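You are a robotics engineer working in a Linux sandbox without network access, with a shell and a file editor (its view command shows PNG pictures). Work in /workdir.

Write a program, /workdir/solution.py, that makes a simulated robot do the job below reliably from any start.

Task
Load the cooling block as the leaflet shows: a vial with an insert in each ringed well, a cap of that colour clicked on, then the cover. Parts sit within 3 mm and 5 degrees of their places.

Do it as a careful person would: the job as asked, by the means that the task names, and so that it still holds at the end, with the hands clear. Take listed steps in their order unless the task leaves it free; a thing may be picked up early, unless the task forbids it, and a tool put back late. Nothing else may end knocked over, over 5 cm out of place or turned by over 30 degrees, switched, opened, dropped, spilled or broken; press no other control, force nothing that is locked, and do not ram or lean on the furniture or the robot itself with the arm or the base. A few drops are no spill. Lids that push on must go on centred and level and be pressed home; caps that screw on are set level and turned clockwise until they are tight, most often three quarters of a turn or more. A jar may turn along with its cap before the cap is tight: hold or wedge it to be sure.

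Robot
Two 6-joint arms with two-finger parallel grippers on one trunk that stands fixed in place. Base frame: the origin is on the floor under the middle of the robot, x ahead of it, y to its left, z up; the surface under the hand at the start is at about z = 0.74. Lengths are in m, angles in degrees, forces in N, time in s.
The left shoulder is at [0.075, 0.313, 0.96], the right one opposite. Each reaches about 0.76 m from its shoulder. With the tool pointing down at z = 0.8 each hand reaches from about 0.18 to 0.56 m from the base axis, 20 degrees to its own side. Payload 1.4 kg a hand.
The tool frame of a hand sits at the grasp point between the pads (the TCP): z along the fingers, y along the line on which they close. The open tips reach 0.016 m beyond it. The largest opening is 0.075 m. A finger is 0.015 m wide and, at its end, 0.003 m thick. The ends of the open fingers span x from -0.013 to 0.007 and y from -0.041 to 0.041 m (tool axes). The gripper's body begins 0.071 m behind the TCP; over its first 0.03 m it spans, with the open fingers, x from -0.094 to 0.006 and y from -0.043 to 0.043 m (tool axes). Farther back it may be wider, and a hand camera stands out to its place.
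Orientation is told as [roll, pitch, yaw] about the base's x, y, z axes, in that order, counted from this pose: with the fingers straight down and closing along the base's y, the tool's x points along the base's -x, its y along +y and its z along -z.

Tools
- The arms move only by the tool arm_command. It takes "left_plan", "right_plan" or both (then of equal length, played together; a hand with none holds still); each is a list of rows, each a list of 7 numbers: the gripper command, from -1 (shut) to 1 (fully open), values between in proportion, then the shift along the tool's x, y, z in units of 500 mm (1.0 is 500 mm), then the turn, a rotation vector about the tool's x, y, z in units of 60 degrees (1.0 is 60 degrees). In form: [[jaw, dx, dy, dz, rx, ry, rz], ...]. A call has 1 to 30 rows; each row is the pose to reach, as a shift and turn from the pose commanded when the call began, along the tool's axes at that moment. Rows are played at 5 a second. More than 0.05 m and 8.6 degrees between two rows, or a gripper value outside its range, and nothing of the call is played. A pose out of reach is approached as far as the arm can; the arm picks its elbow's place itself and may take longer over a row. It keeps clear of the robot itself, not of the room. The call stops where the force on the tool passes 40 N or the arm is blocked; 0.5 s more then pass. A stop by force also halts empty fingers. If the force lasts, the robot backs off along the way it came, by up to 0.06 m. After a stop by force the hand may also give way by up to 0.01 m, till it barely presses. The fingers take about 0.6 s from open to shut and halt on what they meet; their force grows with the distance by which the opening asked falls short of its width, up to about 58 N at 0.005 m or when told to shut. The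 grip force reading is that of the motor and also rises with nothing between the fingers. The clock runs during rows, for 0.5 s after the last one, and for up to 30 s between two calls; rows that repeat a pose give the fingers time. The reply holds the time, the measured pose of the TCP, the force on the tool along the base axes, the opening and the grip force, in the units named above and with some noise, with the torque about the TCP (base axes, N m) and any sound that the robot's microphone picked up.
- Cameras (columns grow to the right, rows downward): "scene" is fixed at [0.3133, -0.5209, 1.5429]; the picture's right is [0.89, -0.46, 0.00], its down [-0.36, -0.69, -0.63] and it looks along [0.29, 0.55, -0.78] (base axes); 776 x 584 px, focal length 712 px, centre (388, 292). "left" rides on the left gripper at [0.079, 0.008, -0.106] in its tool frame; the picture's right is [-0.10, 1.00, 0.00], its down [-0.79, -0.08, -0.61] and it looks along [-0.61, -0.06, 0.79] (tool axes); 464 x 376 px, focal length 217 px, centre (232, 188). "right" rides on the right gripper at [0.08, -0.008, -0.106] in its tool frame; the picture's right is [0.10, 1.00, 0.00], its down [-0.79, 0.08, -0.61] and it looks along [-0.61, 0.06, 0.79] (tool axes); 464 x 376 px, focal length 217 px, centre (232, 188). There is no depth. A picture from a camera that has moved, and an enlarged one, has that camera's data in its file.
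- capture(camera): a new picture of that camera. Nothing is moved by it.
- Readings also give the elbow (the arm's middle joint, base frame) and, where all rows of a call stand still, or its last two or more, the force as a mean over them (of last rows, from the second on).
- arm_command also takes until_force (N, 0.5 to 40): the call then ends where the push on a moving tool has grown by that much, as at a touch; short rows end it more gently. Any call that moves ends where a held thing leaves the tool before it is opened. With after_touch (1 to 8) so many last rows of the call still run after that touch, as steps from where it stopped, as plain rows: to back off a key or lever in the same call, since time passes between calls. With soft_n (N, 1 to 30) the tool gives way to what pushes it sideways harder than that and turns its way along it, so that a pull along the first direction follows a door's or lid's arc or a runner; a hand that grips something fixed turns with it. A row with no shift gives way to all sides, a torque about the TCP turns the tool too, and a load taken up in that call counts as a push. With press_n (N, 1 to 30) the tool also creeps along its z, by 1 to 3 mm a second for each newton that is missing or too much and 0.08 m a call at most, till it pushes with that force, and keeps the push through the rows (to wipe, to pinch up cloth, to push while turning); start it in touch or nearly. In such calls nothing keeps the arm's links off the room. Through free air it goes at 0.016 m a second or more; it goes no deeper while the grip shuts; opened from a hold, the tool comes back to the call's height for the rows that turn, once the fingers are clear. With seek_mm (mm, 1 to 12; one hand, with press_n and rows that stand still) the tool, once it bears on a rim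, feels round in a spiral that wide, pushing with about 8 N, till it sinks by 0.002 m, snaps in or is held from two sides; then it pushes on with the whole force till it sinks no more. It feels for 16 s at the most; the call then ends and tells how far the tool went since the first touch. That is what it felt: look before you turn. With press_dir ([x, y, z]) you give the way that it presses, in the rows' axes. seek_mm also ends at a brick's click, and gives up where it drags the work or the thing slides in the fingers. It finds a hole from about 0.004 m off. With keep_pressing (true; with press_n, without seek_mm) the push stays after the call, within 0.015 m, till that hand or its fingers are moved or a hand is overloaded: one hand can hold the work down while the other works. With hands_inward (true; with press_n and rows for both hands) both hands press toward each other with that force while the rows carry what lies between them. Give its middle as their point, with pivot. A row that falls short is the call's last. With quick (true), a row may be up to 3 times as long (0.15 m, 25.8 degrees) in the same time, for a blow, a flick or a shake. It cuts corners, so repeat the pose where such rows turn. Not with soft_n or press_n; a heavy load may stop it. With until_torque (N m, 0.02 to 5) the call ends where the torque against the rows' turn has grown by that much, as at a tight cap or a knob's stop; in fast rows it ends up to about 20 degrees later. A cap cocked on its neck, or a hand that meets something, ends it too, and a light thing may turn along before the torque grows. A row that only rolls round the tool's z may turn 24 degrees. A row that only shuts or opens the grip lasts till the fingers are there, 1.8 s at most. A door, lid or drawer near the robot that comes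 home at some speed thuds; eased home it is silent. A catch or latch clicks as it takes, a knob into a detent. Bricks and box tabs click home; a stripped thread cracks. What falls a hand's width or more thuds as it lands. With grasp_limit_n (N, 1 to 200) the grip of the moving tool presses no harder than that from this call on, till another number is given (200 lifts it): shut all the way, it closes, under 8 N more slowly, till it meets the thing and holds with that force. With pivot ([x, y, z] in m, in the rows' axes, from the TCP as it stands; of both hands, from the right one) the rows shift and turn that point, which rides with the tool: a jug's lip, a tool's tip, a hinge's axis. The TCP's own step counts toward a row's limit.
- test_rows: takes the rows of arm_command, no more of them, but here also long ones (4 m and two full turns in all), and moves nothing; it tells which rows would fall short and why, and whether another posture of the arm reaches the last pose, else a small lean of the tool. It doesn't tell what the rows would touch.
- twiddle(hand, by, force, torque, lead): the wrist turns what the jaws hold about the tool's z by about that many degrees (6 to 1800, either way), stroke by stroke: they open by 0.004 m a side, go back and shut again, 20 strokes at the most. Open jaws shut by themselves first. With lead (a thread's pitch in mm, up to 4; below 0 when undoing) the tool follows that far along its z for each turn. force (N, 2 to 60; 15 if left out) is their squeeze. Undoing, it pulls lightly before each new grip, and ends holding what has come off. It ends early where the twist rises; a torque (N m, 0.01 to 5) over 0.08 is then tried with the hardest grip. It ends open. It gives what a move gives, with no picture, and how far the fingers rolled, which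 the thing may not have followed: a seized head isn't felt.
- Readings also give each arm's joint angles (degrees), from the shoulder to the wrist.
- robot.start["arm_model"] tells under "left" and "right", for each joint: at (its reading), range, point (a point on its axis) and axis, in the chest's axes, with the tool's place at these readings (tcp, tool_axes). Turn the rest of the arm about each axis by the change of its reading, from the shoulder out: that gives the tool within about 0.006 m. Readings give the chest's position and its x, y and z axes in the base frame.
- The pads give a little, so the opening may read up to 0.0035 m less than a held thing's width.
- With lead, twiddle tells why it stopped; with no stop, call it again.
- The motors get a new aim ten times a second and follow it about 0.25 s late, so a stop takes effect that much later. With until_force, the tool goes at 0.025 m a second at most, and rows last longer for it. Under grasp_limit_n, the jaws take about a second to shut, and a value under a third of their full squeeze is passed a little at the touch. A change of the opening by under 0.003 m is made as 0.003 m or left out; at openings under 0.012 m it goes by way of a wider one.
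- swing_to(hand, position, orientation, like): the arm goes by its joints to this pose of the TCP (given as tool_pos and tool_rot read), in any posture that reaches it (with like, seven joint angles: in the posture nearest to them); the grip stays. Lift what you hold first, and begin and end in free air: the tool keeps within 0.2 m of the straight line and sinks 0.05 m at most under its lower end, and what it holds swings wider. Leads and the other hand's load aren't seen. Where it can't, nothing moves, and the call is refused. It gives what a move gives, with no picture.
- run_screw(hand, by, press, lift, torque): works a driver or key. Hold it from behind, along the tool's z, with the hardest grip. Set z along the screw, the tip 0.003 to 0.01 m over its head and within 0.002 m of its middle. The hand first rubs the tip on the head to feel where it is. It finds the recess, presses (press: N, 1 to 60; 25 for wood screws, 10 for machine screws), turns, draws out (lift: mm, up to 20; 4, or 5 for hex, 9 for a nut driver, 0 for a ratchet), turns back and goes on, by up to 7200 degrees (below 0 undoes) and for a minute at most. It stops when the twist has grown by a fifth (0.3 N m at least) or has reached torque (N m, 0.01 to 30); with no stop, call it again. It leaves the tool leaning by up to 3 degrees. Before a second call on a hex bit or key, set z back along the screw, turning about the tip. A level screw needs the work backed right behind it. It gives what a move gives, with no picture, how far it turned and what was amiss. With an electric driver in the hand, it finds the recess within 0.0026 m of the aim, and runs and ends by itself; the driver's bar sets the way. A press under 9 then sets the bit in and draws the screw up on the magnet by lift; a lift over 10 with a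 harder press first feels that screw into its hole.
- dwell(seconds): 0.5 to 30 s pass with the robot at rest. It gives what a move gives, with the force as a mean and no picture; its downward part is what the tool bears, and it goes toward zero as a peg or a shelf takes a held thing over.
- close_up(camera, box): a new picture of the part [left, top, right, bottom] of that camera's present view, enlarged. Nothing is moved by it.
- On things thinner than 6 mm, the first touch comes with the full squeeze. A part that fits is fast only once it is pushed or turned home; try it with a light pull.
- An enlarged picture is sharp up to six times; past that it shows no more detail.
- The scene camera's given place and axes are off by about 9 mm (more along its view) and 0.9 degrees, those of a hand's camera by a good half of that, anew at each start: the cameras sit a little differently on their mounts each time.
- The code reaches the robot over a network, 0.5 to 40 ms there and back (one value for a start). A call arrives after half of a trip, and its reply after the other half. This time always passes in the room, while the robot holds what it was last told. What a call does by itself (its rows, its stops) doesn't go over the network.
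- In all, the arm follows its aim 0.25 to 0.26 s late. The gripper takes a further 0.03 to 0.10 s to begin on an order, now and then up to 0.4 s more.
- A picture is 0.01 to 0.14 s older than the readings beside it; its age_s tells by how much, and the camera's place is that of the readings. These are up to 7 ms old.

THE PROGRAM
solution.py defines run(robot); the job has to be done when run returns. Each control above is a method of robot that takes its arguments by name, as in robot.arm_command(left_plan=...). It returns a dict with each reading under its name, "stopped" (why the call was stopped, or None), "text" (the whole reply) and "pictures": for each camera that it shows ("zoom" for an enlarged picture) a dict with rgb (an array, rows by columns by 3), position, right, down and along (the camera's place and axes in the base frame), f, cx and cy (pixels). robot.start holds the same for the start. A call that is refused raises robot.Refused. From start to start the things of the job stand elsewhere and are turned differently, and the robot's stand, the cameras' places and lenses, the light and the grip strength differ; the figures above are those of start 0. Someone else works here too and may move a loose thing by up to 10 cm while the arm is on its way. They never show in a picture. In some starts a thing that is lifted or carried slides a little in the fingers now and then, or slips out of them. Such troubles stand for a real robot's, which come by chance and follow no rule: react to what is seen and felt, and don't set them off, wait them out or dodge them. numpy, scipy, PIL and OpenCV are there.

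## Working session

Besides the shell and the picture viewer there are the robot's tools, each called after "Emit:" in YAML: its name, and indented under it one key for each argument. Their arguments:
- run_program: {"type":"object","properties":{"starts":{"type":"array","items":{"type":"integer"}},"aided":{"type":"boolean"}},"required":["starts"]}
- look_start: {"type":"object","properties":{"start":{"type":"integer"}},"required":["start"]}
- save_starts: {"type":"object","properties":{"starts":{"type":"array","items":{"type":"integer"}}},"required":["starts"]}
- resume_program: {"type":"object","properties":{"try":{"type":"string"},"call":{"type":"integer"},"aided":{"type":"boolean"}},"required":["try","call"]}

Start 0 reads:
clock: 0.0
left_tool_pos: [0.2969, 0.5539, 0.9618]
left_tool_rot: [1.0, 0.1, 0.2]
left_contact_force: [-0.2, -0.2, -0.7]
left_ft_torque: [0.01, 0.02, 0.01]
left_width: 0.075
left_finger_force: 0.1
left_joint angles: [-41.8, 23.3, 0.0, 80.7, 75.5, 90.8, -41.6]
left_elbow: [0.1529, 0.3831, 1.2031]
right_tool_pos: [0.266, -0.0663, 0.9616]
right_tool_rot: [-0.4, -0.1, -0.1]
right_contact_force: [0.1, 0.2, 0.5]
right_ft_torque: [-0.01, 0.0, -0.01]
right_width: 0.075
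right_finger_force: 0.1
right_joint angles: [43.2, 15.6, 0.0, 90.9, 73.7, 90.4, 43.3]
right_elbow: [0.1259, -0.237, 1.214]
chest position: [-0.0002, -0.0002, 0.9599]
chest axes: [[1.0, 0.0, 0.0], [0.0, 1.0, 0.0], [0.0, 0.0, 1.0]]
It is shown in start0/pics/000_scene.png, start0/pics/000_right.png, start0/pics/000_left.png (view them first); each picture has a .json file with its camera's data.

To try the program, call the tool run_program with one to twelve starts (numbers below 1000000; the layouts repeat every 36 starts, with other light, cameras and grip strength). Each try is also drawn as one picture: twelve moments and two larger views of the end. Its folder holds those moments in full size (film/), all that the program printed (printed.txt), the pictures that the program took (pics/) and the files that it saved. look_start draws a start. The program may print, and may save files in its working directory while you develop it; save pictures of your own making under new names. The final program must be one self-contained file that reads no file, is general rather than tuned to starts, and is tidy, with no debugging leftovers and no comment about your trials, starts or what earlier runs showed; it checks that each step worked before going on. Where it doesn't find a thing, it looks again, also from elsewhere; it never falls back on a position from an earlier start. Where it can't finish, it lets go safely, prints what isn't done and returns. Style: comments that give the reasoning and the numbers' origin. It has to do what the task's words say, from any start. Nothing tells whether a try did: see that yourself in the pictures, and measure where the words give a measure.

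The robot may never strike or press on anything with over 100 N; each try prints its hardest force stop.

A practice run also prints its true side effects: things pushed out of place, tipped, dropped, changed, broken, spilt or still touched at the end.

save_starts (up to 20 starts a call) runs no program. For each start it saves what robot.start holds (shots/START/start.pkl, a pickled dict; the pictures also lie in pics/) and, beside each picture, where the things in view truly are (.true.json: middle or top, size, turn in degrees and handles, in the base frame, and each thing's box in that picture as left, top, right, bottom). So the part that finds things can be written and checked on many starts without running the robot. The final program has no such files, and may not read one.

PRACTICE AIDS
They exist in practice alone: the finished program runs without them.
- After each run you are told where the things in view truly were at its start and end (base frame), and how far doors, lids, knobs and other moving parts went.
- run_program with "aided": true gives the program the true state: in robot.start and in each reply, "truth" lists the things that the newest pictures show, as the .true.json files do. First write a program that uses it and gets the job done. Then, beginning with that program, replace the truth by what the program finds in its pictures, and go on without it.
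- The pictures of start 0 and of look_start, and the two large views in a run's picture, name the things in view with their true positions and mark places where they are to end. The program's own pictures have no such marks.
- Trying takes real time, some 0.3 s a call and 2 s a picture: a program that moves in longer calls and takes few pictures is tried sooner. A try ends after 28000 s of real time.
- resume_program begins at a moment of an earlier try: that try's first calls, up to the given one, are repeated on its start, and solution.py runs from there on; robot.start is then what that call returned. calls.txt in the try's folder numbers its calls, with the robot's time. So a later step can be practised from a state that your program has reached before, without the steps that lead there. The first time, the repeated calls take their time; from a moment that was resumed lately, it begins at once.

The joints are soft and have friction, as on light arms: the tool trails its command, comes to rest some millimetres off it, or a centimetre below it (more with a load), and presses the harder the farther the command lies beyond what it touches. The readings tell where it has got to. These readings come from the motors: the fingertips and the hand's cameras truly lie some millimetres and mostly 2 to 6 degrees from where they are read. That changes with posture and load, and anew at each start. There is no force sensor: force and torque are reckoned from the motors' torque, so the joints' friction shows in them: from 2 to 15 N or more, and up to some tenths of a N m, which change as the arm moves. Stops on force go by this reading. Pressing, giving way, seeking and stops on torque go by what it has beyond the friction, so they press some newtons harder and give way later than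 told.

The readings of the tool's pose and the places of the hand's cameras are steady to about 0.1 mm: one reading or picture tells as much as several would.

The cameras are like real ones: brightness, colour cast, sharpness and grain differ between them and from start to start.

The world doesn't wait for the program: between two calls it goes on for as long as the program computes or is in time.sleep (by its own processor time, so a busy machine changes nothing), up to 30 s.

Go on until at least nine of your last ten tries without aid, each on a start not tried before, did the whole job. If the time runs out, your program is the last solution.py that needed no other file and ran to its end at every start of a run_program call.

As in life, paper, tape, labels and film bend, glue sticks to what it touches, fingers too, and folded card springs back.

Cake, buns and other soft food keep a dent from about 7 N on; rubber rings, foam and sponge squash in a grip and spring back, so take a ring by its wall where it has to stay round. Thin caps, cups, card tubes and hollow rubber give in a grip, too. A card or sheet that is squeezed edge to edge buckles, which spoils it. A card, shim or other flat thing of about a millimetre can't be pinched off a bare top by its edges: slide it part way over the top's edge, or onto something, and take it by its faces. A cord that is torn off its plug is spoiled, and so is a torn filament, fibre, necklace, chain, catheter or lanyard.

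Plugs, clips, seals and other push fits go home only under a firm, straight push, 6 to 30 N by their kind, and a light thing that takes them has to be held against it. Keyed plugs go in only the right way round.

```bash
cd /workdir; ls -laR . | head -60; cat start0/pics/*.json; nproc; free -g; python3 -V
```

```text
.:
total 16
drwxr-xr-x  4 agent agent 4096 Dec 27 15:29 .
drwxr-xr-x 22 root  root  4096 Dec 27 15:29 ..
drwxr-xr-x  2 agent agent 4096 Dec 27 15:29 pics
drwxr-xr-x  3 agent agent 4096 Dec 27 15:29 start0

./pics:
total 8
drwxr-xr-x 2 agent agent 4096 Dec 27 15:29 .
drwxr-xr-x 4 agent agent 4096 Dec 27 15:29 ..

./start0:
total 12
drwxr-xr-x 3 agent agent 4096 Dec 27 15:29 .
drwxr-xr-x 4 agent agent 4096 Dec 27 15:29 ..
drwxr-xr-x 2 agent agent 4096 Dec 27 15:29 pics

./start0/pics:
total 1132
drwxr-xr-x 2 agent agent   4096 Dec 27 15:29 .
drwxr-xr-x 3 agent agent   4096 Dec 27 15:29 ..
-rw-r--r-- 1 agent agent    199 Jan  1  1970 000_left.json
-rw-r--r-- 1 agent agent 270317 Jan  1  1970 000_left.png
-rw-r--r-- 1 agent agent    200 Jan  1  1970 000_right.json
-rw-r--r-- 1 agent agent 249374 Jan  1  1970 000_right.png
-rw-r--r-- 1 agent agent    199 Jan  1  1970 000_scene.json
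-rw-r--r-- 1 agent agent 616174 Jan  1  1970 000_scene.png
{"position": [0.2175, 0.5603, 1.0682], "right": [0.0955, 0.9953, 0.0159], "down": [0.7887, -0.0854, 0.6089], "along": [0.6073, -0.0456, -0.7932], "f": 217.2, "cx": 232.0, "cy": 188.0, "age_s": 0.098}{"position": [0.1863, -0.0732, 1.0667], "right": [-0.0956, 0.9954, -0.0076], "down": [0.7864, 0.0802, 0.6124], "along": [0.6102, 0.0525, -0.7905], "f": 217.2, "cx": 232.0, "cy": 188.0, "age_s": 0.092}{"position": [0.3133, -0.5209, 1.5429], "right": [0.8856, -0.4645, 0.0], "down": [-0.3625, -0.6911, -0.6253], "along": [0.2905, 0.5538, -0.7804], "f": 712.2, "cx": 388.0, "cy": 292.0, "age_s": 0.083}2
               total        used        free      shared  buff/cache   available
Mem:               3           0           3           0           0           3
Swap:              0           0           0
Python 3.13.15
```

View /workdir/start0/pics/000_scene.png

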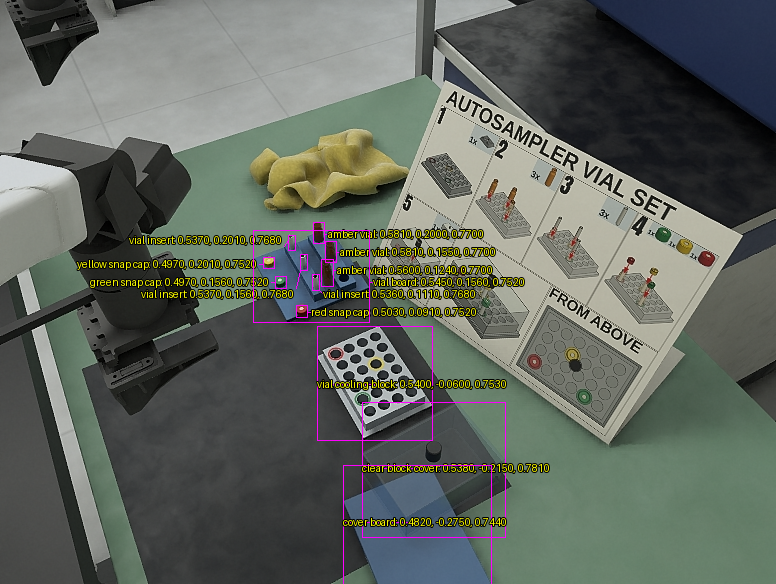

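View /workdir/start0/pics/000_right.png

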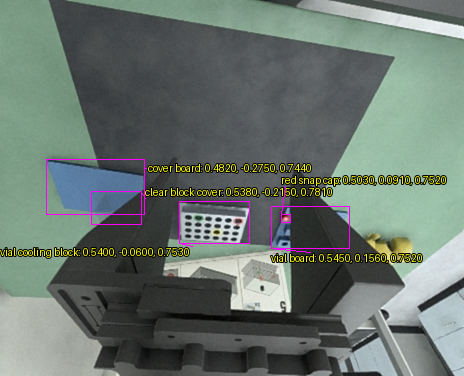

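View /workdir/start0/pics/000_left.png

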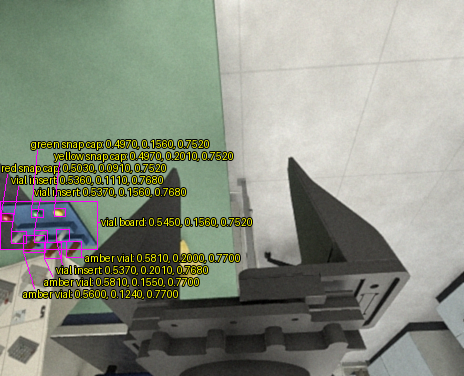

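Emit:
save_starts:
  starts: [0,1,2,3,4,5,6,7,8,9,10,11,12,13,14,15,16,17,18,19]

```text
shots/0: start.pkl, pics/000_scene.true.json, pics/000_right.true.json, pics/000_left.true.json
shots/1: start.pkl, pics/000_scene.true.json, pics/000_right.true.json, pics/000_left.true.json
shots/2: start.pkl, pics/000_scene.true.json, pics/000_right.true.json, pics/000_left.true.json
shots/3: start.pkl, pics/000_scene.true.json, pics/000_right.true.json, pics/000_left.true.json
shots/4: start.pkl, pics/000_scene.true.json, pics/000_right.true.json, pics/000_left.true.json
shots/5: start.pkl, pics/000_scene.true.json, pics/000_right.true.json, pics/000_left.true.json
shots/6: start.pkl, pics/000_scene.true.json, pics/000_right.true.json, pics/000_left.true.json
shots/7: start.pkl, pics/000_scene.true.json, pics/000_right.true.json, pics/000_left.true.json
shots/8: start.pkl, pics/000_scene.true.json, pics/000_right.true.json, pics/000_left.true.json
shots/9: start.pkl, pics/000_scene.true.json, pics/000_right.true.json, pics/000_left.true.json
shots/10: start.pkl, pics/000_scene.true.json, pics/000_right.true.json, pics/000_left.true.json
shots/11: start.pkl, pics/000_scene.true.json, pics/000_right.true.json, pics/000_left.true.json
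shots/12: start.pkl, pics/000_scene.true.json, pics/000_right.true.json, pics/000_left.true.json
shots/13: start.pkl, pics/000_scene.true.json, pics/000_right.true.json, pics/000_left.true.json
shots/14: start.pkl, pics/000_scene.true.json, pics/000_right.true.json, pics/000_left.true.json
shots/15: start.pkl, pics/000_scene.true.json, pics/000_right.true.json, pics/000_left.true.json
shots/16: start.pkl, pics/000_scene.true.json, pics/000_right.true.json, pics/000_left.true.json
shots/17: start.pkl, pics/000_scene.true.json, pics/000_right.true.json, pics/000_left.true.json
shots/18: start.pkl, pics/000_scene.true.json, pics/000_right.true.json, pics/000_left.true.json
shots/19: start.pkl, pics/000_scene.true.json, pics/000_right.true.json, pics/000_left.true.json
```

Emit:
look_start:
  start: 1

```text
clock: 0.0
left_tool_pos: [0.3145, 0.238, 0.9612]
left_tool_rot: [0.0, 0.3, -0.1]
left_contact_force: [-0.2, 0.6, -0.1]
left_ft_torque: [-0.03, -0.04, 0.01]
left_width: 0.0751
left_finger_force: 0.1
left_joint angles: [11.7, 7.6, 0.0, 100.8, 71.9, 90.0, 11.7]
left_elbow: [0.1141, 0.2891, 1.222]
right_tool_pos: [0.2689, -0.0513, 1.0056]
right_tool_rot: [0.1, -0.1, 0.0]
right_contact_force: [-0.6, 0.6, -0.5]
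right_ft_torque: [0.01, -0.01, 0.0]
right_width: 0.0751
right_finger_force: 0.1
right_joint angles: [44.5, 18.6, 0.0, 77.0, 84.2, 90.0, 44.5]
right_elbow: [0.134, -0.2269, 1.2099]
chest position: [0.0, -0.0001, 0.9599]
chest axes: [[1.0, -0.0004, 0.0], [0.0004, 1.0, 0.0], [0.0, 0.0, 1.0]]
pictures: runs/002_start1/pics/000_scene.png, runs/002_start1/pics/000_right.png, runs/002_start1/pics/000_left.png
```

```bash
cd /workdir; ls -R shots/0 runs; cat shots/0/pics/000_scene.true.json; echo; python3 -c "
import pickle
s=pickle.load(open('shots/0/start.pkl','rb'))
for k,v in s.items():
    if k!='pictures': print(k,':',v)
for k,v in s['pictures'].items(): print(k,{a:(b if a!='rgb' else b.shape) for a,b in v.items()})
"; pip list 2>/dev/null
```

```text
runs:
002_start1

runs/002_start1:
pics

runs/002_start1/pics:
000_left.json
000_left.png
000_right.json
000_right.png
000_scene.json
000_scene.png

shots/0:
pics
start.pkl

shots/0/pics:
000_left.json
000_left.png
000_left.true.json
000_right.json
000_right.png
000_right.true.json
000_scene.json
000_scene.png
000_scene.true.json
{"time_s": 0.0, "things": [{"name": "amber vial", "centre": [0.581, 0.2, 0.77], "size": [0.015, 0.015, 0.045], "yaw": -91.0, "tilt": 0, "foot_top_z": [0.748, 0.793], "box": [313, 222, 324, 243]}, {"name": "vial insert", "centre": [0.537, 0.201, 0.768], "size": [0.008, 0.008, 0.041], "yaw": -91.0, "tilt": 0, "foot_top_z": [0.748, 0.789], "box": [288, 235, 295, 250]}, {"name": "amber vial", "centre": [0.581, 0.155, 0.77], "size": [0.015, 0.015, 0.045], "yaw": -91.0, "tilt": 0, "foot_top_z": [0.748, 0.793], "box": [325, 241, 336, 262]}, {"name": "vial insert", "centre": [0.537, 0.156, 0.768], "size": [0.008, 0.008, 0.041], "yaw": -91.0, "tilt": 0, "foot_top_z": [0.748, 0.789], "box": [300, 254, 307, 270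]}, {"name": "amber vial", "centre": [0.56, 0.124, 0.77], "size": [0.015, 0.015, 0.045], "yaw": 93.0, "tilt": 0, "foot_top_z": [0.748, 0.793], "box": [321, 259, 333, 286]}, {"name": "vial insert", "centre": [0.536, 0.111, 0.768], "size": [0.008, 0.008, 0.041], "yaw": -91.0, "tilt": 0, "foot_top_z": [0.748, 0.789], "box": [312, 274, 319, 290]}, {"name": "clear block cover", "centre": [0.538, -0.215, 0.781], "size": [0.136, 0.094, 0.071], "yaw": 4.0, "tilt": 4, "foot_top_z": [0.74, 0.823], "box": [362, 402, 505, 537]}, {"name": "red snap cap", "centre": [0.503, 0.091, 0.752], "size": [0.016, 0.016, 0.009], "yaw": 25.0, "tilt": 0, "foot_top_z": [0.748, 0.757], "box": [296, 305, 307, 317]}, {"name": "yellow snap cap", "centre": [0.497, 0.201, 0.752], "size": [0.016, 0.016, 0.009], "yaw": -91.0, "tilt": 0, "foot_top_z": [0.748, 0.757], "box": [263, 257, 274, 268]}, {"name": "green snap cap", "centre": [0.497, 0.156, 0.752], "size": [0.016, 0.016, 0.009], "yaw": -91.0, "tilt": 0, "foot_top_z": [0.748, 0.757], "box": [275, 276, 286, 288]}, {"name": "vial cooling block", "centre": [0.54, -0.06, 0.753], "size": [0.142, 0.1, 0.026], "yaw": -90.0, "tilt": 0, "foot_top_z": [0.74, 0.766], "box": [317, 326, 432, 440]}, {"name": "cover board", "centre": [0.482, -0.275, 0.744], "size": [0.156, 0.114, 0.008], "yaw": -95.0, "tilt": 0, "foot_top_z": [0.74, 0.748], "box": [343, 465, 491, 584]}, {"name": "vial board", "centre": [0.545, 0.156, 0.752], "size": [0.136, 0.132, 0.024], "yaw": -91.0, "tilt": 0, "foot_top_z": [0.74, 0.764], "box": [253, 230, 369, 322]}]}
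stopped : None
text : clock: 0.0
left_tool_pos: [0.2969, 0.5539, 0.9618]
left_tool_rot: [1.0, 0.1, 0.2]
left_contact_force: [-0.2, -0.2, -0.7]
left_ft_torque: [0.01, 0.02, 0.01]
left_width: 0.075
left_finger_force: 0.1
left_joint angles: [-41.8, 23.3, 0.0, 80.7, 75.5, 90.8, -41.6]
left_elbow: [0.1529, 0.3831, 1.2031]
right_tool_pos: [0.266, -0.0663, 0.9616]
right_tool_rot: [-0.4, -0.1, -0.1]
right_contact_force: [0.1, 0.2, 0.5]
right_ft_torque: [-0.01, 0.0, -0.01]
right_width: 0.075
right_finger_force: 0.1
right_joint angles: [43.2, 15.6, 0.0, 90.9, 73.7, 90.4, 43.3]
right_elbow: [0.1259, -0.237, 1.214]
chest position: [-0.0002, -0.0002, 0.9599]
chest axes: [[1.0, 0.0, 0.0], [0.0, 1.0, 0.0], [0.0, 0.0, 1.0]]
clock : 0.0
left_tool_pos : [0.2969, 0.5539, 0.9618]
left_tool_rot : [1.0, 0.1, 0.2]
left_contact_force : [-0.2, -0.2, -0.7]
left_ft_torque : [0.01, 0.02, 0.01]
left_width : 0.075
left_finger_force : 0.1
left_joint angles : [-41.8, 23.3, 0.0, 80.7, 75.5, 90.8, -41.6]
left_elbow : [0.1529, 0.3831, 1.2031]
right_tool_pos : [0.266, -0.0663, 0.9616]
right_tool_rot : [-0.4, -0.1, -0.1]
right_contact_force : [0.1, 0.2, 0.5]
right_ft_torque : [-0.01, 0.0, -0.01]
right_width : 0.075
right_finger_force : 0.1
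right_joint angles : [43.2, 15.6, 0.0, 90.9, 73.7, 90.4, 43.3]
right_elbow : [0.1259, -0.237, 1.214]
chest position : [-0.0002, -0.0002, 0.9599]
chest axes : [[1.0, 0.0, 0.0], [0.0, 1.0, 0.0], [0.0, 0.0, 1.0]]
arm_model : {'left': {'at': [-41.8, 23.26, 0.0, 80.66, 75.51, 90.8, -41.62], 'range': [[-148.0, 173.0], [-88.0, 118.0], [0.0, 0.0], [2.0, 175.0], [-88.0, 88.0], [2.0, 178.0], [-118.0, 118.0]], 'point': [[0.06, 0.3, -0.0409], [0.0749, 0.3133, 0.0], [0.0749, 0.3133, 0.0], [0.1526, 0.3828, 0.2425], [0.3407, 0.5509, 0.2419], [0.3707, 0.5777, 0.1683], [0.3412, 0.552, 0.1326]], 'axis': [[0.0, 0.0, -1.0], [-0.6665, 0.7455, 0.0], [0.0, 0.0, 0.0], [-0.6665, 0.7455, 0.0], [-0.6665, 0.7455, 0.0], [0.7455, 0.6665, 0.0101], [0.0018, -0.0171, 0.9999]], 'slides': [False, False, False, False, False, False, False], 'tcp': [0.2969, 0.5541, 0.0017], 'tool_axes': [[-1.0, -0.0031, 0.0018], [-0.0031, 0.9999, 0.0171], [-0.0018, 0.0171, -0.9999]]}, 'right': {'at': [43.25, 15.65, 0.0, 90.9, 73.65, 90.35, 43.31], 'range': [[-148.0, 173.0], [-88.0, 118.0], [0.0, 0.0], [2.0, 175.0], [-88.0, 88.0], [2.0, 178.0], [-118.0, 118.0]], 'point': [[0.06, -0.3, -0.0409], [0.0746, -0.2863, 0.0], [0.0746, -0.2863, 0.0], [0.1264, -0.2375, 0.2542], [0.3099, -0.0649, 0.242], [0.3385, -0.038, 0.1678], [0.3098, -0.0653, 0.1327]], 'axis': [[0.0, 0.0, 1.0], [-0.6852, 0.7284, 0.0], [0.0, 0.0, 0.0], [-0.6852, 0.7284, 0.0], [-0.6852, 0.7284, 0.0], [-0.7284, -0.6852, 0.0035], [0.0017, -0.0069, -1.0]], 'slides': [False, False, False, False, False, False, False], 'tcp': [0.266, -0.0662, 0.0016], 'tool_axes': [[-1.0, 0.001, -0.0017], [0.001, 1.0, -0.0069], [0.0017, -0.0069, -1.0]]}}
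scene {'position': array([ 0.3133, -0.5209,  1.5429]), 'right': array([ 0.8856, -0.4645,  0.    ]), 'down': array([-0.3625, -0.6911, -0.6253]), 'along': array([ 0.2905,  0.5538, -0.7804]), 'f': 712.2, 'cx': 388.0, 'cy': 292.0, 'age_s': 0.083, 'rgb': (584, 776, 3)}
right {'position': array([ 0.1863, -0.0732,  1.0667]), 'right': array([-0.0956,  0.9954, -0.0076]), 'down': array([0.7864, 0.0802, 0.6124]), 'along': array([ 0.6102,  0.0525, -0.7905]), 'f': 217.2, 'cx': 232.0, 'cy': 188.0, 'age_s': 0.092, 'rgb': (376, 464, 3)}
left {'position': array([0.2175, 0.5603, 1.0682]), 'right': array([0.0955, 0.9953, 0.0159]), 'down': array([ 0.7887, -0.0854,  0.6089]), 'along': array([ 0.6073, -0.0456, -0.7932]), 'f': 217.2, 'cx': 232.0, 'cy': 188.0, 'age_s': 0.098, 'rgb': (376, 464, 3)}
```

Emit:
save_starts:
  starts: [20,21,22,23,24,25,26,27,28,29,30,31,32,33,34,35]

```text
shots/20: start.pkl, pics/000_scene.true.json, pics/000_right.true.json, pics/000_left.true.json
shots/21: start.pkl, pics/000_scene.true.json, pics/000_right.true.json, pics/000_left.true.json
shots/22: start.pkl, pics/000_scene.true.json, pics/000_right.true.json, pics/000_left.true.json
shots/23: start.pkl, pics/000_scene.true.json, pics/000_right.true.json, pics/000_left.true.json
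shots/24: start.pkl, pics/000_scene.true.json, pics/000_right.true.json, pics/000_left.true.json
shots/25: start.pkl, pics/000_scene.true.json, pics/000_right.true.json, pics/000_left.true.json
shots/26: start.pkl, pics/000_scene.true.json, pics/000_right.true.json, pics/000_left.true.json
shots/27: start.pkl, pics/000_scene.true.json, pics/000_right.true.json, pics/000_left.true.json
shots/28: start.pkl, pics/000_scene.true.json, pics/000_right.true.json, pics/000_left.true.json
shots/29: start.pkl, pics/000_scene.true.json, pics/000_right.true.json, pics/000_left.true.json
shots/30: start.pkl, pics/000_scene.true.json, pics/000_right.true.json, pics/000_left.true.json
shots/31: start.pkl, pics/000_scene.true.json, pics/000_right.true.json, pics/000_left.true.json
shots/32: start.pkl, pics/000_scene.true.json, pics/000_right.true.json, pics/000_left.true.json
shots/33: start.pkl, pics/000_scene.true.json, pics/000_right.true.json, pics/000_left.true.json
shots/34: start.pkl, pics/000_scene.true.json, pics/000_right.true.json, pics/000_left.true.json
shots/35: start.pkl, pics/000_scene.true.json, pics/000_right.true.json, pics/000_left.true.json
```

View /workdir/runs/002_start1/pics/000_scene.png

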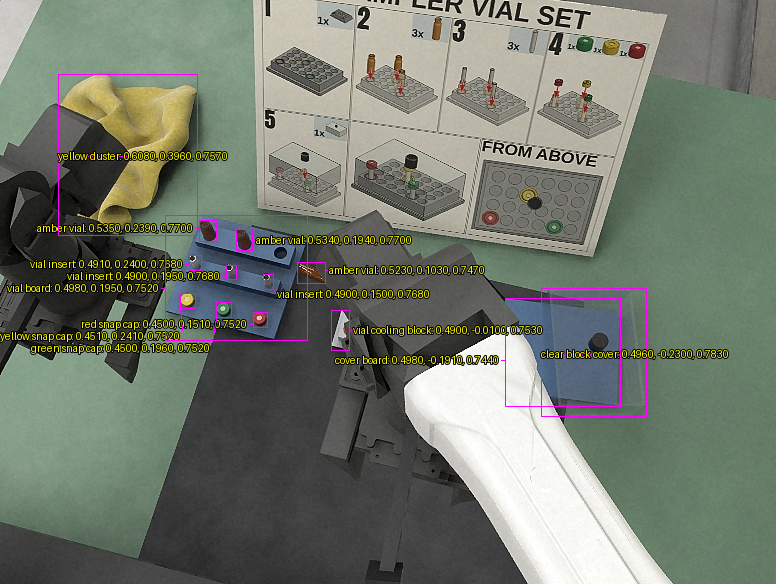

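```bash
cd /workdir; cat > listing.py <<'E'
import json,pickle,sys
import numpy as np
def things(s):
    out=[]
    for c in ['scene','right','left']:
        for t in json.load(open(f'shots/{s}/pics/000_{c}.true.json'))['things']:
            if not any(t['name']==o['name'] and t['centre']==o['centre'] for o in out): out.append(t)
    return out
if __name__=='__main__':
  for s in range(36):
    T=things(s)
    st=pickle.load(open(f'shots/{s}/start.pkl','rb'))
    print('==',s,'L',st['left_tool_pos'],'R',st['right_tool_pos'],'cam',st['pictures']['scene']['position'],st['pictures']['scene']['f'])
    for t in sorted(T,key=lambda t:t['name']):
        print('   ',t['name'],t['centre'],t['size'],t['yaw'],t['tilt'],{k:v for k,v in t.items() if k not in('name','centre','size','yaw','tilt','box','foot_top_z')} or '')
E
python3 listing.py | head -190
```

```text
== 0 L [0.2969, 0.5539, 0.9618] R [0.266, -0.0663, 0.9616] cam [ 0.3133 -0.5209  1.5429] 712.2
    amber vial [0.581, 0.2, 0.77] [0.015, 0.015, 0.045] -91.0 0 
    amber vial [0.581, 0.155, 0.77] [0.015, 0.015, 0.045] -91.0 0 
    amber vial [0.56, 0.124, 0.77] [0.015, 0.015, 0.045] 93.0 0 
    clear block cover [0.538, -0.215, 0.781] [0.136, 0.094, 0.071] 4.0 4 
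    cover board [0.482, -0.275, 0.744] [0.156, 0.114, 0.008] -95.0 0 
    green snap cap [0.497, 0.156, 0.752] [0.016, 0.016, 0.009] -91.0 0 
    red snap cap [0.503, 0.091, 0.752] [0.016, 0.016, 0.009] 25.0 0 
    vial board [0.545, 0.156, 0.752] [0.136, 0.132, 0.024] -91.0 0 
    vial cooling block [0.54, -0.06, 0.753] [0.142, 0.1, 0.026] -90.0 0 
    vial insert [0.537, 0.201, 0.768] [0.008, 0.008, 0.041] -91.0 0 
    vial insert [0.537, 0.156, 0.768] [0.008, 0.008, 0.041] -91.0 0 
    vial insert [0.536, 0.111, 0.768] [0.008, 0.008, 0.041] -91.0 0 
    yellow snap cap [0.497, 0.201, 0.752] [0.016, 0.016, 0.009] -91.0 0 
== 1 L [0.3145, 0.238, 0.9612] R [0.2689, -0.0513, 1.0056] cam [ 0.1877 -0.0609  1.6409] 802.3
    amber vial [0.535, 0.239, 0.77] [0.015, 0.015, 0.045] -91.0 0 
    amber vial [0.534, 0.194, 0.77] [0.015, 0.015, 0.045] -91.0 0 
    amber vial [0.523, 0.103, 0.747] [0.015, 0.015, 0.045] -10.0 91 
    clear block cover [0.496, -0.23, 0.783] [0.136, 0.094, 0.071] -166.0 0 
    cover board [0.498, -0.191, 0.744] [0.156, 0.114, 0.008] -84.0 0 
    green snap cap [0.45, 0.196, 0.752] [0.016, 0.016, 0.009] -91.0 0 
    red snap cap [0.45, 0.151, 0.752] [0.016, 0.016, 0.009] -91.0 0 
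    vial board [0.498, 0.195, 0.752] [0.136, 0.132, 0.024] -91.0 0 
    vial cooling block [0.49, -0.01, 0.753] [0.142, 0.1, 0.026] -90.0 0 
    vial insert [0.491, 0.24, 0.768] [0.008, 0.008, 0.041] -91.0 0 
    vial insert [0.49, 0.195, 0.768] [0.008, 0.008, 0.041] -91.0 0 
    vial insert [0.49, 0.15, 0.768] [0.008, 0.008, 0.041] -91.0 0 Traceback (most recent call last):
  File "/workdir/listing.py", line 15, in <module>
    print('   ',t['name'],t['centre'],t['size'],t['yaw'],t['tilt'],{k:v for k,v in t.items() if k not in('name','centre','size','yaw','tilt','box','foot_top_z')} or '')
                                      ~^^^^^^^^
KeyError: 'size'
```

```bash
cd /workdir; mkdir -p v; python3 -c "
from PIL import Image, ImageDraw
for k in range(6):
    W=Image.new('RGB',(776*3,584*2))
    for i in range(6):
        s=k*6+i
        im=Image.open(f'shots/{s}/pics/000_scene.png').convert('RGB')
        ImageDraw.Draw(im).text((5,5),str(s),fill=(255,0,0),font_size=30)
        W.paste(im,((i%3)*776,(i//3)*584))
    W.save(f'v/m{k}.png')
"; python3 -c "import scipy,cv2,numpy,PIL;print(scipy.__version__,cv2.__version__,numpy.__version__,PIL.__version__)"; python3 -c "import matplotlib"; python3 -c "import mujoco"
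```

```text
1.16.1 4.12.0 2.3.5 12.3.0Traceback (most recent call last):
  File "<string>", line 1, in <module>
    import matplotlib
ModuleNotFoundError: No module named 'matplotlib'
```

```bash
cd /workdir; sed -i "s/t\['centre'\],t\['size'\],t\['yaw'\],t\['tilt'\]/t.get('centre'),t.get('size'),t.get('yaw'),t.get('tilt')/; s/t\['centre'\]==o\['centre'\]/t.get('centre')==o.get('centre')/" listing.py; python3 - <<'E'
from listing import *
short={'amber vial':'V','vial insert':'I','clear block cover':'COV','cover board':'CB','vial board':'VB','vial cooling block':'BL','green snap cap':'g','red snap cap':'r','yellow snap cap':'y'}
for s in range(36):
    T=things(s)
    vb=[t for t in T if t['name']=='vial board']
    line=f'{s:2d} '
    for n in ['vial board','vial cooling block','clear block cover','cover board']:
        for t in T:
            if t['name']==n: line+=f"{short[n]}{t['centre']} {t['yaw']:.0f}/{t['tilt']} "
    print(line)
    if vb:
        c=np.array(vb[0]['centre']); a=np.radians(vb[0]['yaw']); R=np.array([[np.cos(a),np.sin(a)],[-np.sin(a),np.cos(a)]])
        line='      '
        for t in sorted(T,key=lambda t:t['name']):
            if short.get(t['name'],'x') in 'VIgry':
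                d=R@(np.array(t['centre'])-c)[:2]*1000
                line+=f"{short[t['name']]}({d[0]:.0f},{d[1]:.0f},z{t['centre'][2]*1000:.0f}"+(f",T{t['tilt']},Y{t['yaw']:.0f}" if t['tilt'] else '')+") "
        print(line, [ (t['name'],t.get('centre')) for t in T if t['name'] not in short])
E
```

```text
 0 VB[0.545, 0.156, 0.752] -91/0 BL[0.54, -0.06, 0.753] -90/0 COV[0.538, -0.215, 0.781] 4/4 CB[0.482, -0.275, 0.744] -95/0 
      V(-45,35,z770) V(0,36,z770) V(32,16,z770) g(1,-48,z752) r(66,-41,z752) I(-45,-9,z768) I(0,-8,z768) I(45,-8,z768) y(-44,-49,z752)  []
 1 VB[0.498, 0.195, 0.752] -91/0 BL[0.49, -0.01, 0.753] -90/0 COV[0.496, -0.23, 0.783] -166/0 CB[0.498, -0.191, 0.744] -84/0 
      V(-45,36,z770) V(0,36,z770) V(92,27,z747,T91,Y-10) g(-0,-48,z752) r(45,-47,z752) I(-45,-8,z768) I(0,-8,z768) I(45,-7,z768) y(-45,-48,z752)  [('yellow duster', [0.608, 0.396, 0.757])]
 2 VB[0.49, 0.14, 0.752] -90/0 BL[0.49, -0.06, 0.753] -90/0 COV[0.5, -0.263, 0.783] -175/0 CB[0.48, -0.252, 0.744] -89/0 
      V(-45,36,z770) V(0,36,z770) V(50,59,z770) g(-0,-48,z752) r(45,-48,z752) I(-45,-8,z768) I(-0,-8,z768) I(45,-8,z768) y(-45,-48,z752)  [('yellow duster', [0.608, 0.346, 0.757]), ('vial set leaflet', [0.71, -0.087, 0.873])]
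 3 VB[0.49, 0.09, 0.752] -90/0 BL[0.49, -0.11, 0.753] -90/0 COV[0.518, -0.344, 0.781] 125/5 CB[0.442, -0.326, 0.744] -67/0 
      V(-60,56,z770) V(0,36,z770) V(52,57,z770) g(-0,-48,z752) r(57,-58,z752) I(-45,-8,z768) I(-0,-8,z768) I(45,-8,z768) y(-45,-48,z752)  [('yellow duster', [0.608, 0.296, 0.757])]
 4 VB[0.49, 0.14, 0.752] -90/0 BL[0.49, -0.06, 0.753] -90/0 COV[0.544, -0.281, 0.783] 160/0 CB[0.506, -0.244, 0.744] -92/0 
      V(-45,36,z770) V(0,36,z770) V(91,45,z747,T91,Y171) g(14,-57,z752) r(45,-48,z752) I(-45,-8,z768) I(-0,-8,z768) I(45,-8,z768) y(-45,-48,z752)  [('yellow duster', [0.608, 0.346, 0.757])]
 5 VB[0.495, 0.172, 0.752] -84/0 BL[0.49, -0.01, 0.753] -90/0 COV[0.486, -0.254, 0.783] 114/6 CB[0.479, -0.184, 0.744] -98/0 
      V(-91,24,z747,T91,Y4) V(-0,35,z770) V(45,36,z770) g(1,-48,z752) r(45,-48,z752) I(-44,-8,z768) I(0,-8,z768) I(45,-8,z768) y(-60,-42,z752)  [('yellow duster', [0.608, 0.396, 0.757])]
 6 VB[0.534, 0.233, 0.752] -95/0 BL[0.54, 0.04, 0.753] -90/0 COV[0.523, -0.183, 0.783] -110/0 CB[0.505, -0.165, 0.744] -66/0 
      V(-64,55,z770) V(-0,35,z770) V(45,36,z770) g(0,-48,z752) r(45,-48,z752) I(-45,-9,z768) I(-0,-8,z768) I(45,-8,z768) y(-62,-44,z752)  []
 7 VB[0.536, 0.147, 0.752] -96/0 BL[0.54, -0.06, 0.753] -90/0 COV[0.487, -0.236, 0.783] 173/0 CB[0.533, -0.247, 0.744] -104/0 
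      V(-45,35,z770) V(-1,35,z770) V(44,36,z770) g(0,-48,z752) r(45,-49,z752) I(-45,-9,z768) I(-0,-8,z768) I(45,-8,z768) y(-45,-49,z752)  []
 8 VB[0.495, 0.197, 0.752] -81/0 BL[0.49, -0.01, 0.753] -90/0 COV[0.5, -0.166, 0.782] -95/5 CB[0.474, -0.212, 0.744] -97/0 
      V(-45,35,z770) V(-0,36,z770) V(44,36,z770) g(-1,-49,z752) r(45,-49,z752) I(-46,-8,z768) I(-0,-8,z768) I(44,-8,z768) y(-45,-49,z752)  []
 9 VB[0.539, 0.186, 0.752] -94/0 BL[0.54, -0.01, 0.753] -90/0 COV[0.524, -0.207, 0.783] 84/0 CB[0.562, -0.194, 0.744] -88/0 
      V(-45,36,z770) V(-1,36,z770) V(45,35,z770) g(-1,-48,z752) r(45,-49,z752) I(-46,-8,z768) I(-0,-8,z768) I(45,-9,z768) y(-37,-35,z752)  [('yellow duster', [0.658, 0.396, 0.757])]
10 VB[0.528, 0.149, 0.752] -93/0 BL[0.54, -0.06, 0.753] -90/0 COV[0.481, -0.244, 0.783] -170/6 CB[0.543, -0.238, 0.744] -98/0 
      V(-45,37,z770) V(25,59,z770) V(92,25,z747,T91,Y4) g(-0,-48,z752) r(31,-33,z752) I(-45,-7,z768) I(0,-8,z768) I(45,-8,z768) y(-45,-47,z752)  [('yellow duster', [0.658, 0.346, 0.757])]
11 VB[0.497, 0.093, 0.752] -87/0 BL[0.49, -0.11, 0.753] -90/0 COV[0.527, -0.278, 0.782] -107/5 CB[0.479, -0.316, 0.744] -82/0 
      V(-45,35,z770) V(2,16,z770) V(43,16,z770) g(-1,-48,z752) r(45,-47,z752) I(-46,-9,z768) I(-0,-8,z768) I(45,-7,z768) y(-45,-49,z752)  [('vial set leaflet', [0.74, -0.125, 0.873])]
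12 VB[0.491, 0.127, 0.752] -79/0 BL[0.49, -0.06, 0.753] -90/0 COV[0.462, -0.309, 0.782] -142/5 CB[0.519, -0.264, 0.744] -96/0 
      V(-45,35,z770) V(-0,36,z770) V(46,36,z770) g(1,-48,z752) r(46,-49,z752) I(-44,-9,z768) I(0,-8,z768) I(45,-8,z768) y(-45,-48,z752)  [('yellow duster', [0.608, 0.346, 0.757]), ('vial set leaflet', [0.726, -0.057, 0.873])]
13 VB[0.492, 0.093, 0.752] -87/0 BL[0.49, -0.11, 0.753] -90/0 COV[0.456, -0.289, 0.783] -116/0 CB[0.462, -0.322, 0.744] -86/0 
      V(-61,57,z770) V(-0,36,z770) V(67,-41,z770) g(-29,59,z752) r(32,-37,z752) I(-45,-8,z768) I(-0,-8,z768) I(45,-7,z768) y(-46,-48,z752)  [('vial set leaflet', [0.718, -0.14, 0.873]), ('yellow duster', [0.608, 0.296, 0.757])]
14 VB[0.5, 0.154, 0.752] -96/0 BL[0.49, -0.06, 0.753] -90/0 COV[0.456, -0.318, 0.783] 34/6 CB[0.49, -0.267, 0.744] -95/0 
      V(-45,36,z770) V(0,36,z770) V(45,37,z770) g(-1,-35,z752) r(63,-38,z752) I(-44,-8,z768) I(1,-8,z768) I(45,-7,z768) y(-44,-48,z752)  [('yellow duster', [0.608, 0.346, 0.757]), ('vial set leaflet', [0.752, -0.121, 0.873])]
15 VB[0.505, 0.139, 0.752] -92/0 BL[0.49, -0.06, 0.753] -90/0 COV[0.49, -0.362, 0.781] 97/5 CB[0.484, -0.28, 0.744] -114/0 
      V(-45,35,z770) V(-0,36,z770) V(45,36,z770) g(-0,-48,z752) r(45,-48,z752) I(-46,-8,z768) I(-1,-8,z768) I(44,-8,z768) y(-45,-48,z752)  [('yellow duster', [0.608, 0.346, 0.757]), ('vial set leaflet', [0.736, -0.027, 0.873])]
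16 VB[0.533, 0.12, 0.752] -97/0 BL[0.54, -0.06, 0.753] -90/0 COV[0.522, -0.257, 0.783] -33/0 CB[0.489, -0.266, 0.744] -71/0 
      V(-46,36,z770) V(-0,36,z770) V(45,37,z770) g(-0,-48,z752) r(45,-48,z752) I(-45,-8,z768) I(-0,-8,z768) I(45,-8,z768) y(-45,-34,z752)  [('yellow duster', [0.658, 0.346, 0.757])]
17 VB[0.505, 0.236, 0.752] -96/0 BL[0.49, 0.04, 0.753] -90/0 COV[0.49, -0.209, 0.783] -76/5 CB[0.465, -0.154, 0.744] -113/0 
      V(-45,36,z770) V(0,36,z770) V(30,59,z770) g(0,-48,z752) r(44,-49,z752) I(-45,-8,z768) I(-0,-8,z768) I(45,-8,z768) y(-45,-48,z752)  [('yellow duster', [0.608, 0.446, 0.757])]
18 VB[0.537, 0.137, 0.752] -90/0 BL[0.54, -0.06, 0.753] -90/0 COV[0.516, -0.246, 0.783] -170/0 CB[0.553, -0.233, 0.744] -90/0 
      V(-45,36,z770) V(0,36,z770) V(45,36,z770) g(-8,-46,z752) r(67,-53,z752) I(-45,-8,z768) I(-0,-8,z768) I(45,-8,z768) y(-45,-48,z752)  []
19 VB[0.54, 0.14, 0.752] -90/0 BL[0.54, -0.06, 0.753] -90/0 COV[0.535, -0.324, 0.781] -87/5 CB[0.482, -0.28, 0.744] -86/0 
      V(-45,36,z770) V(0,36,z770) V(91,23,z747,T91,Y-8) g(-15,-38,z752) r(45,-48,z752) I(-45,-8,z768) I(-0,-8,z768) I(45,-8,z768) y(-49,-38,z752)  []
20 VB[0.539, 0.128, 0.752] -92/0 BL[0.54, -0.06, 0.753] -90/0 COV[0.491, -0.248, 0.783] -103/0 CB[0.497, -0.261, 0.744] -76/0 
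      V(-45,35,z770) V(-0,36,z770) V(45,37,z770) g(1,-48,z752) r(46,-47,z752) I(-45,-9,z768) I(0,-8,z768) I(45,-7,z768) y(-44,-49,z752)  [('yellow duster', [0.658, 0.346, 0.757])]
21 VB[0.508, 0.224, 0.752] -86/0 BL[0.49, 0.04, 0.753] -90/0 COV[0.512, -0.204, 0.783] 142/0 CB[0.482, -0.177, 0.744] -75/0 
      V(-45,36,z770) V(1,36,z770) V(45,37,z770) g(-9,-55,z752) r(46,-47,z752) I(-45,-8,z768) I(0,-8,z768) I(46,-7,z768) y(-52,-54,z752)  [('yellow duster', [0.608, 0.446, 0.757])]
22 VB[0.49, 0.195, 0.752] -98/0 BL[0.49, -0.01, 0.753] -90/0 COV[0.458, -0.244, 0.782] -103/5 CB[0.498, -0.193, 0.744] -77/0 
      V(-45,36,z770) V(-0,36,z770) V(44,37,z770) g(-0,-48,z752) r(45,-47,z752) I(-45,-8,z768) I(0,-8,z768) I(45,-8,z768) y(-30,-55,z752)  [('yellow duster', [0.608, 0.396, 0.757]), ('vial set leaflet', [0.706, 0.08, 0.873])]
23 VB[0.491, 0.188, 0.752] -90/0 BL[0.49, -0.01, 0.753] -90/0 COV[0.435, -0.265, 0.782] -114/5 CB[0.469, -0.21, 0.744] -86/0 
      V(-45,36,z770) V(0,36,z770) V(-64,-59,z770) g(-0,-48,z752) r(61,-41,z752) I(-45,-8,z768) I(-0,-8,z768) I(45,-8,z768) y(-32,-59,z752)  [('yellow duster', [0.608, 0.396, 0.757])]
24 VB[0.533, 0.224, 0.752] -93/0 BL[0.54, 0.04, 0.753] -90/0 COV[0.57, -0.134, 0.783] -170/5 CB[0.531, -0.174, 0.744] -99/0 
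      V(-46,36,z770) V(10,57,z770) V(44,36,z770) g(1,-48,z752) r(46,-48,z752) I(-46,-8,z768) I(-1,-8,z768) I(44,-8,z768) y(-45,-48,z752)  []
25 VB[0.496, 0.18, 0.752] -92/0 BL[0.49, -0.01, 0.753] -90/0 COV[0.513, -0.257, 0.782] -12/5 CB[0.498, -0.207, 0.744] -95/0 
      V(-44,36,z770) V(1,36,z770) V(46,36,z770) g(-0,-48,z752) r(45,-48,z752) I(-45,-8,z768) I(0,-8,z768) I(45,-8,z768) y(-45,-48,z752)  [('yellow duster', [0.608, 0.396, 0.757])]
26 BL[0.54, -0.01, 0.753] -90/0 COV[0.527, -0.247, 0.783] 50/0 CB[0.539, -0.224, 0.744] -96/0 
27 VB[0.49, 0.19, 0.752] -90/0 BL[0.49, -0.01, 0.753] -90/0 COV[0.498, -0.259, 0.781] -18/6 CB[0.504, -0.19, 0.744] -86/0 
      V(-45,36,z770) V(11,60,z770) V(45,36,z770) g(-0,-48,z752) r(45,-48,z752) I(-45,-8,z768) I(-0,-8,z768) I(45,-8,z768) y(-54,-53,z752)  [('yellow duster', [0.608, 0.396, 0.757])]
28 BL[0.54, 0.04, 0.753] -90/0 COV[0.565, -0.213, 0.783] -48/6 CB[0.543, -0.16, 0.744] -98/0 
29 VB[0.532, 0.274, 0.752] -91/0 BL[0.54, 0.09, 0.753] -90/0 COV[0.546, -0.075, 0.78] 13/5 CB[0.547, -0.129, 0.744] -85/0 
      V(-45,36,z770) V(0,36,z770) V(45,37,z770) g(-12,-50,z752) r(46,-47,z752) I(-45,-8,z768) I(0,-8,z768) I(45,-7,z768) y(-44,-48,z752)  []
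30 VB[0.549, 0.283, 0.752] -81/0 BL[0.54, 0.09, 0.753] -90/0 COV[0.574, -0.154, 0.783] -20/0 CB[0.556, -0.107, 0.744] -75/0 
      V(-45,35,z770) V(-0,36,z770) V(45,36,z770) g(1,-48,z752) r(45,-48,z752) I(-45,-8,z768) I(-0,-8,z768) I(45,-8,z768) y(-44,-49,z752)  []
31 VB[0.495, 0.198, 0.752] -93/0 BL[0.49, -0.01, 0.753] -90/0 COV[0.472, -0.271, 0.782] 5/5 CB[0.497, -0.204, 0.744] -97/0 
      V(-44,37,z770) V(0,36,z770) V(45,36,z770) g(1,-48,z752) r(45,-48,z752) I(-45,-7,z768) I(0,-8,z768) I(45,-8,z768) y(-45,-47,z752)  [('yellow duster', [0.608, 0.396, 0.757])]
32 VB[0.486, 0.192, 0.752] -91/0 BL[0.49, -0.01, 0.753] -90/0 COV[0.501, -0.263, 0.782] 73/5 CB[0.48, -0.228, 0.744] -101/0 
      V(-45,36,z770) V(0,36,z770) V(92,26,z747,T91,Y9) g(-0,-48,z752) r(45,-48,z752) I(-45,-8,z768) I(0,-8,z768) I(45,-8,z768) y(-45,-48,z752)  [('yellow duster', [0.608, 0.396, 0.757])]
33 VB[0.55, 0.184, 0.752] -88/0 BL[0.54, -0.01, 0.753] -90/0 COV[0.504, -0.281, 0.781] -98/4 CB[0.55, -0.217, 0.744] -90/0 
      V(-46,37,z770) V(-1,36,z770) V(44,36,z770) g(2,-58,z752) r(44,-48,z752) I(-45,-7,z768) I(-0,-8,z768) I(45,-8,z768) y(-57,-53,z752)  [('yellow duster', [0.658, 0.396, 0.757])]
34 VB[0.5, 0.148, 0.752] -85/0 BL[0.49, -0.06, 0.753] -90/0 COV[0.503, -0.251, 0.783] 104/0 CB[0.474, -0.277, 0.744] -103/0 
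      V(-45,36,z770) V(0,36,z770) V(45,36,z770) g(-0,-48,z752) r(65,-51,z752) I(-45,-8,z768) I(0,-8,z768) I(44,-8,z768) y(-45,-48,z752)  [('yellow duster', [0.608, 0.346, 0.757]), ('vial set leaflet', [0.725, -0.151, 0.873])]
35 VB[0.494, 0.181, 0.752] -86/0 BL[0.49, -0.01, 0.753] -90/0 COV[0.482, -0.28, 0.783] 82/6 CB[0.481, -0.229, 0.744] -120/0 
      V(-35,-55,z770) V(-0,36,z770) V(45,36,z770) g(-0,-48,z752) r(45,-48,z752) I(-46,-8,z768) I(-1,-8,z768) I(45,-8,z768) y(-78,-51,z748,T90,Y-177)  [('vial set leaflet', [0.739, -0.115, 0.873])]
```

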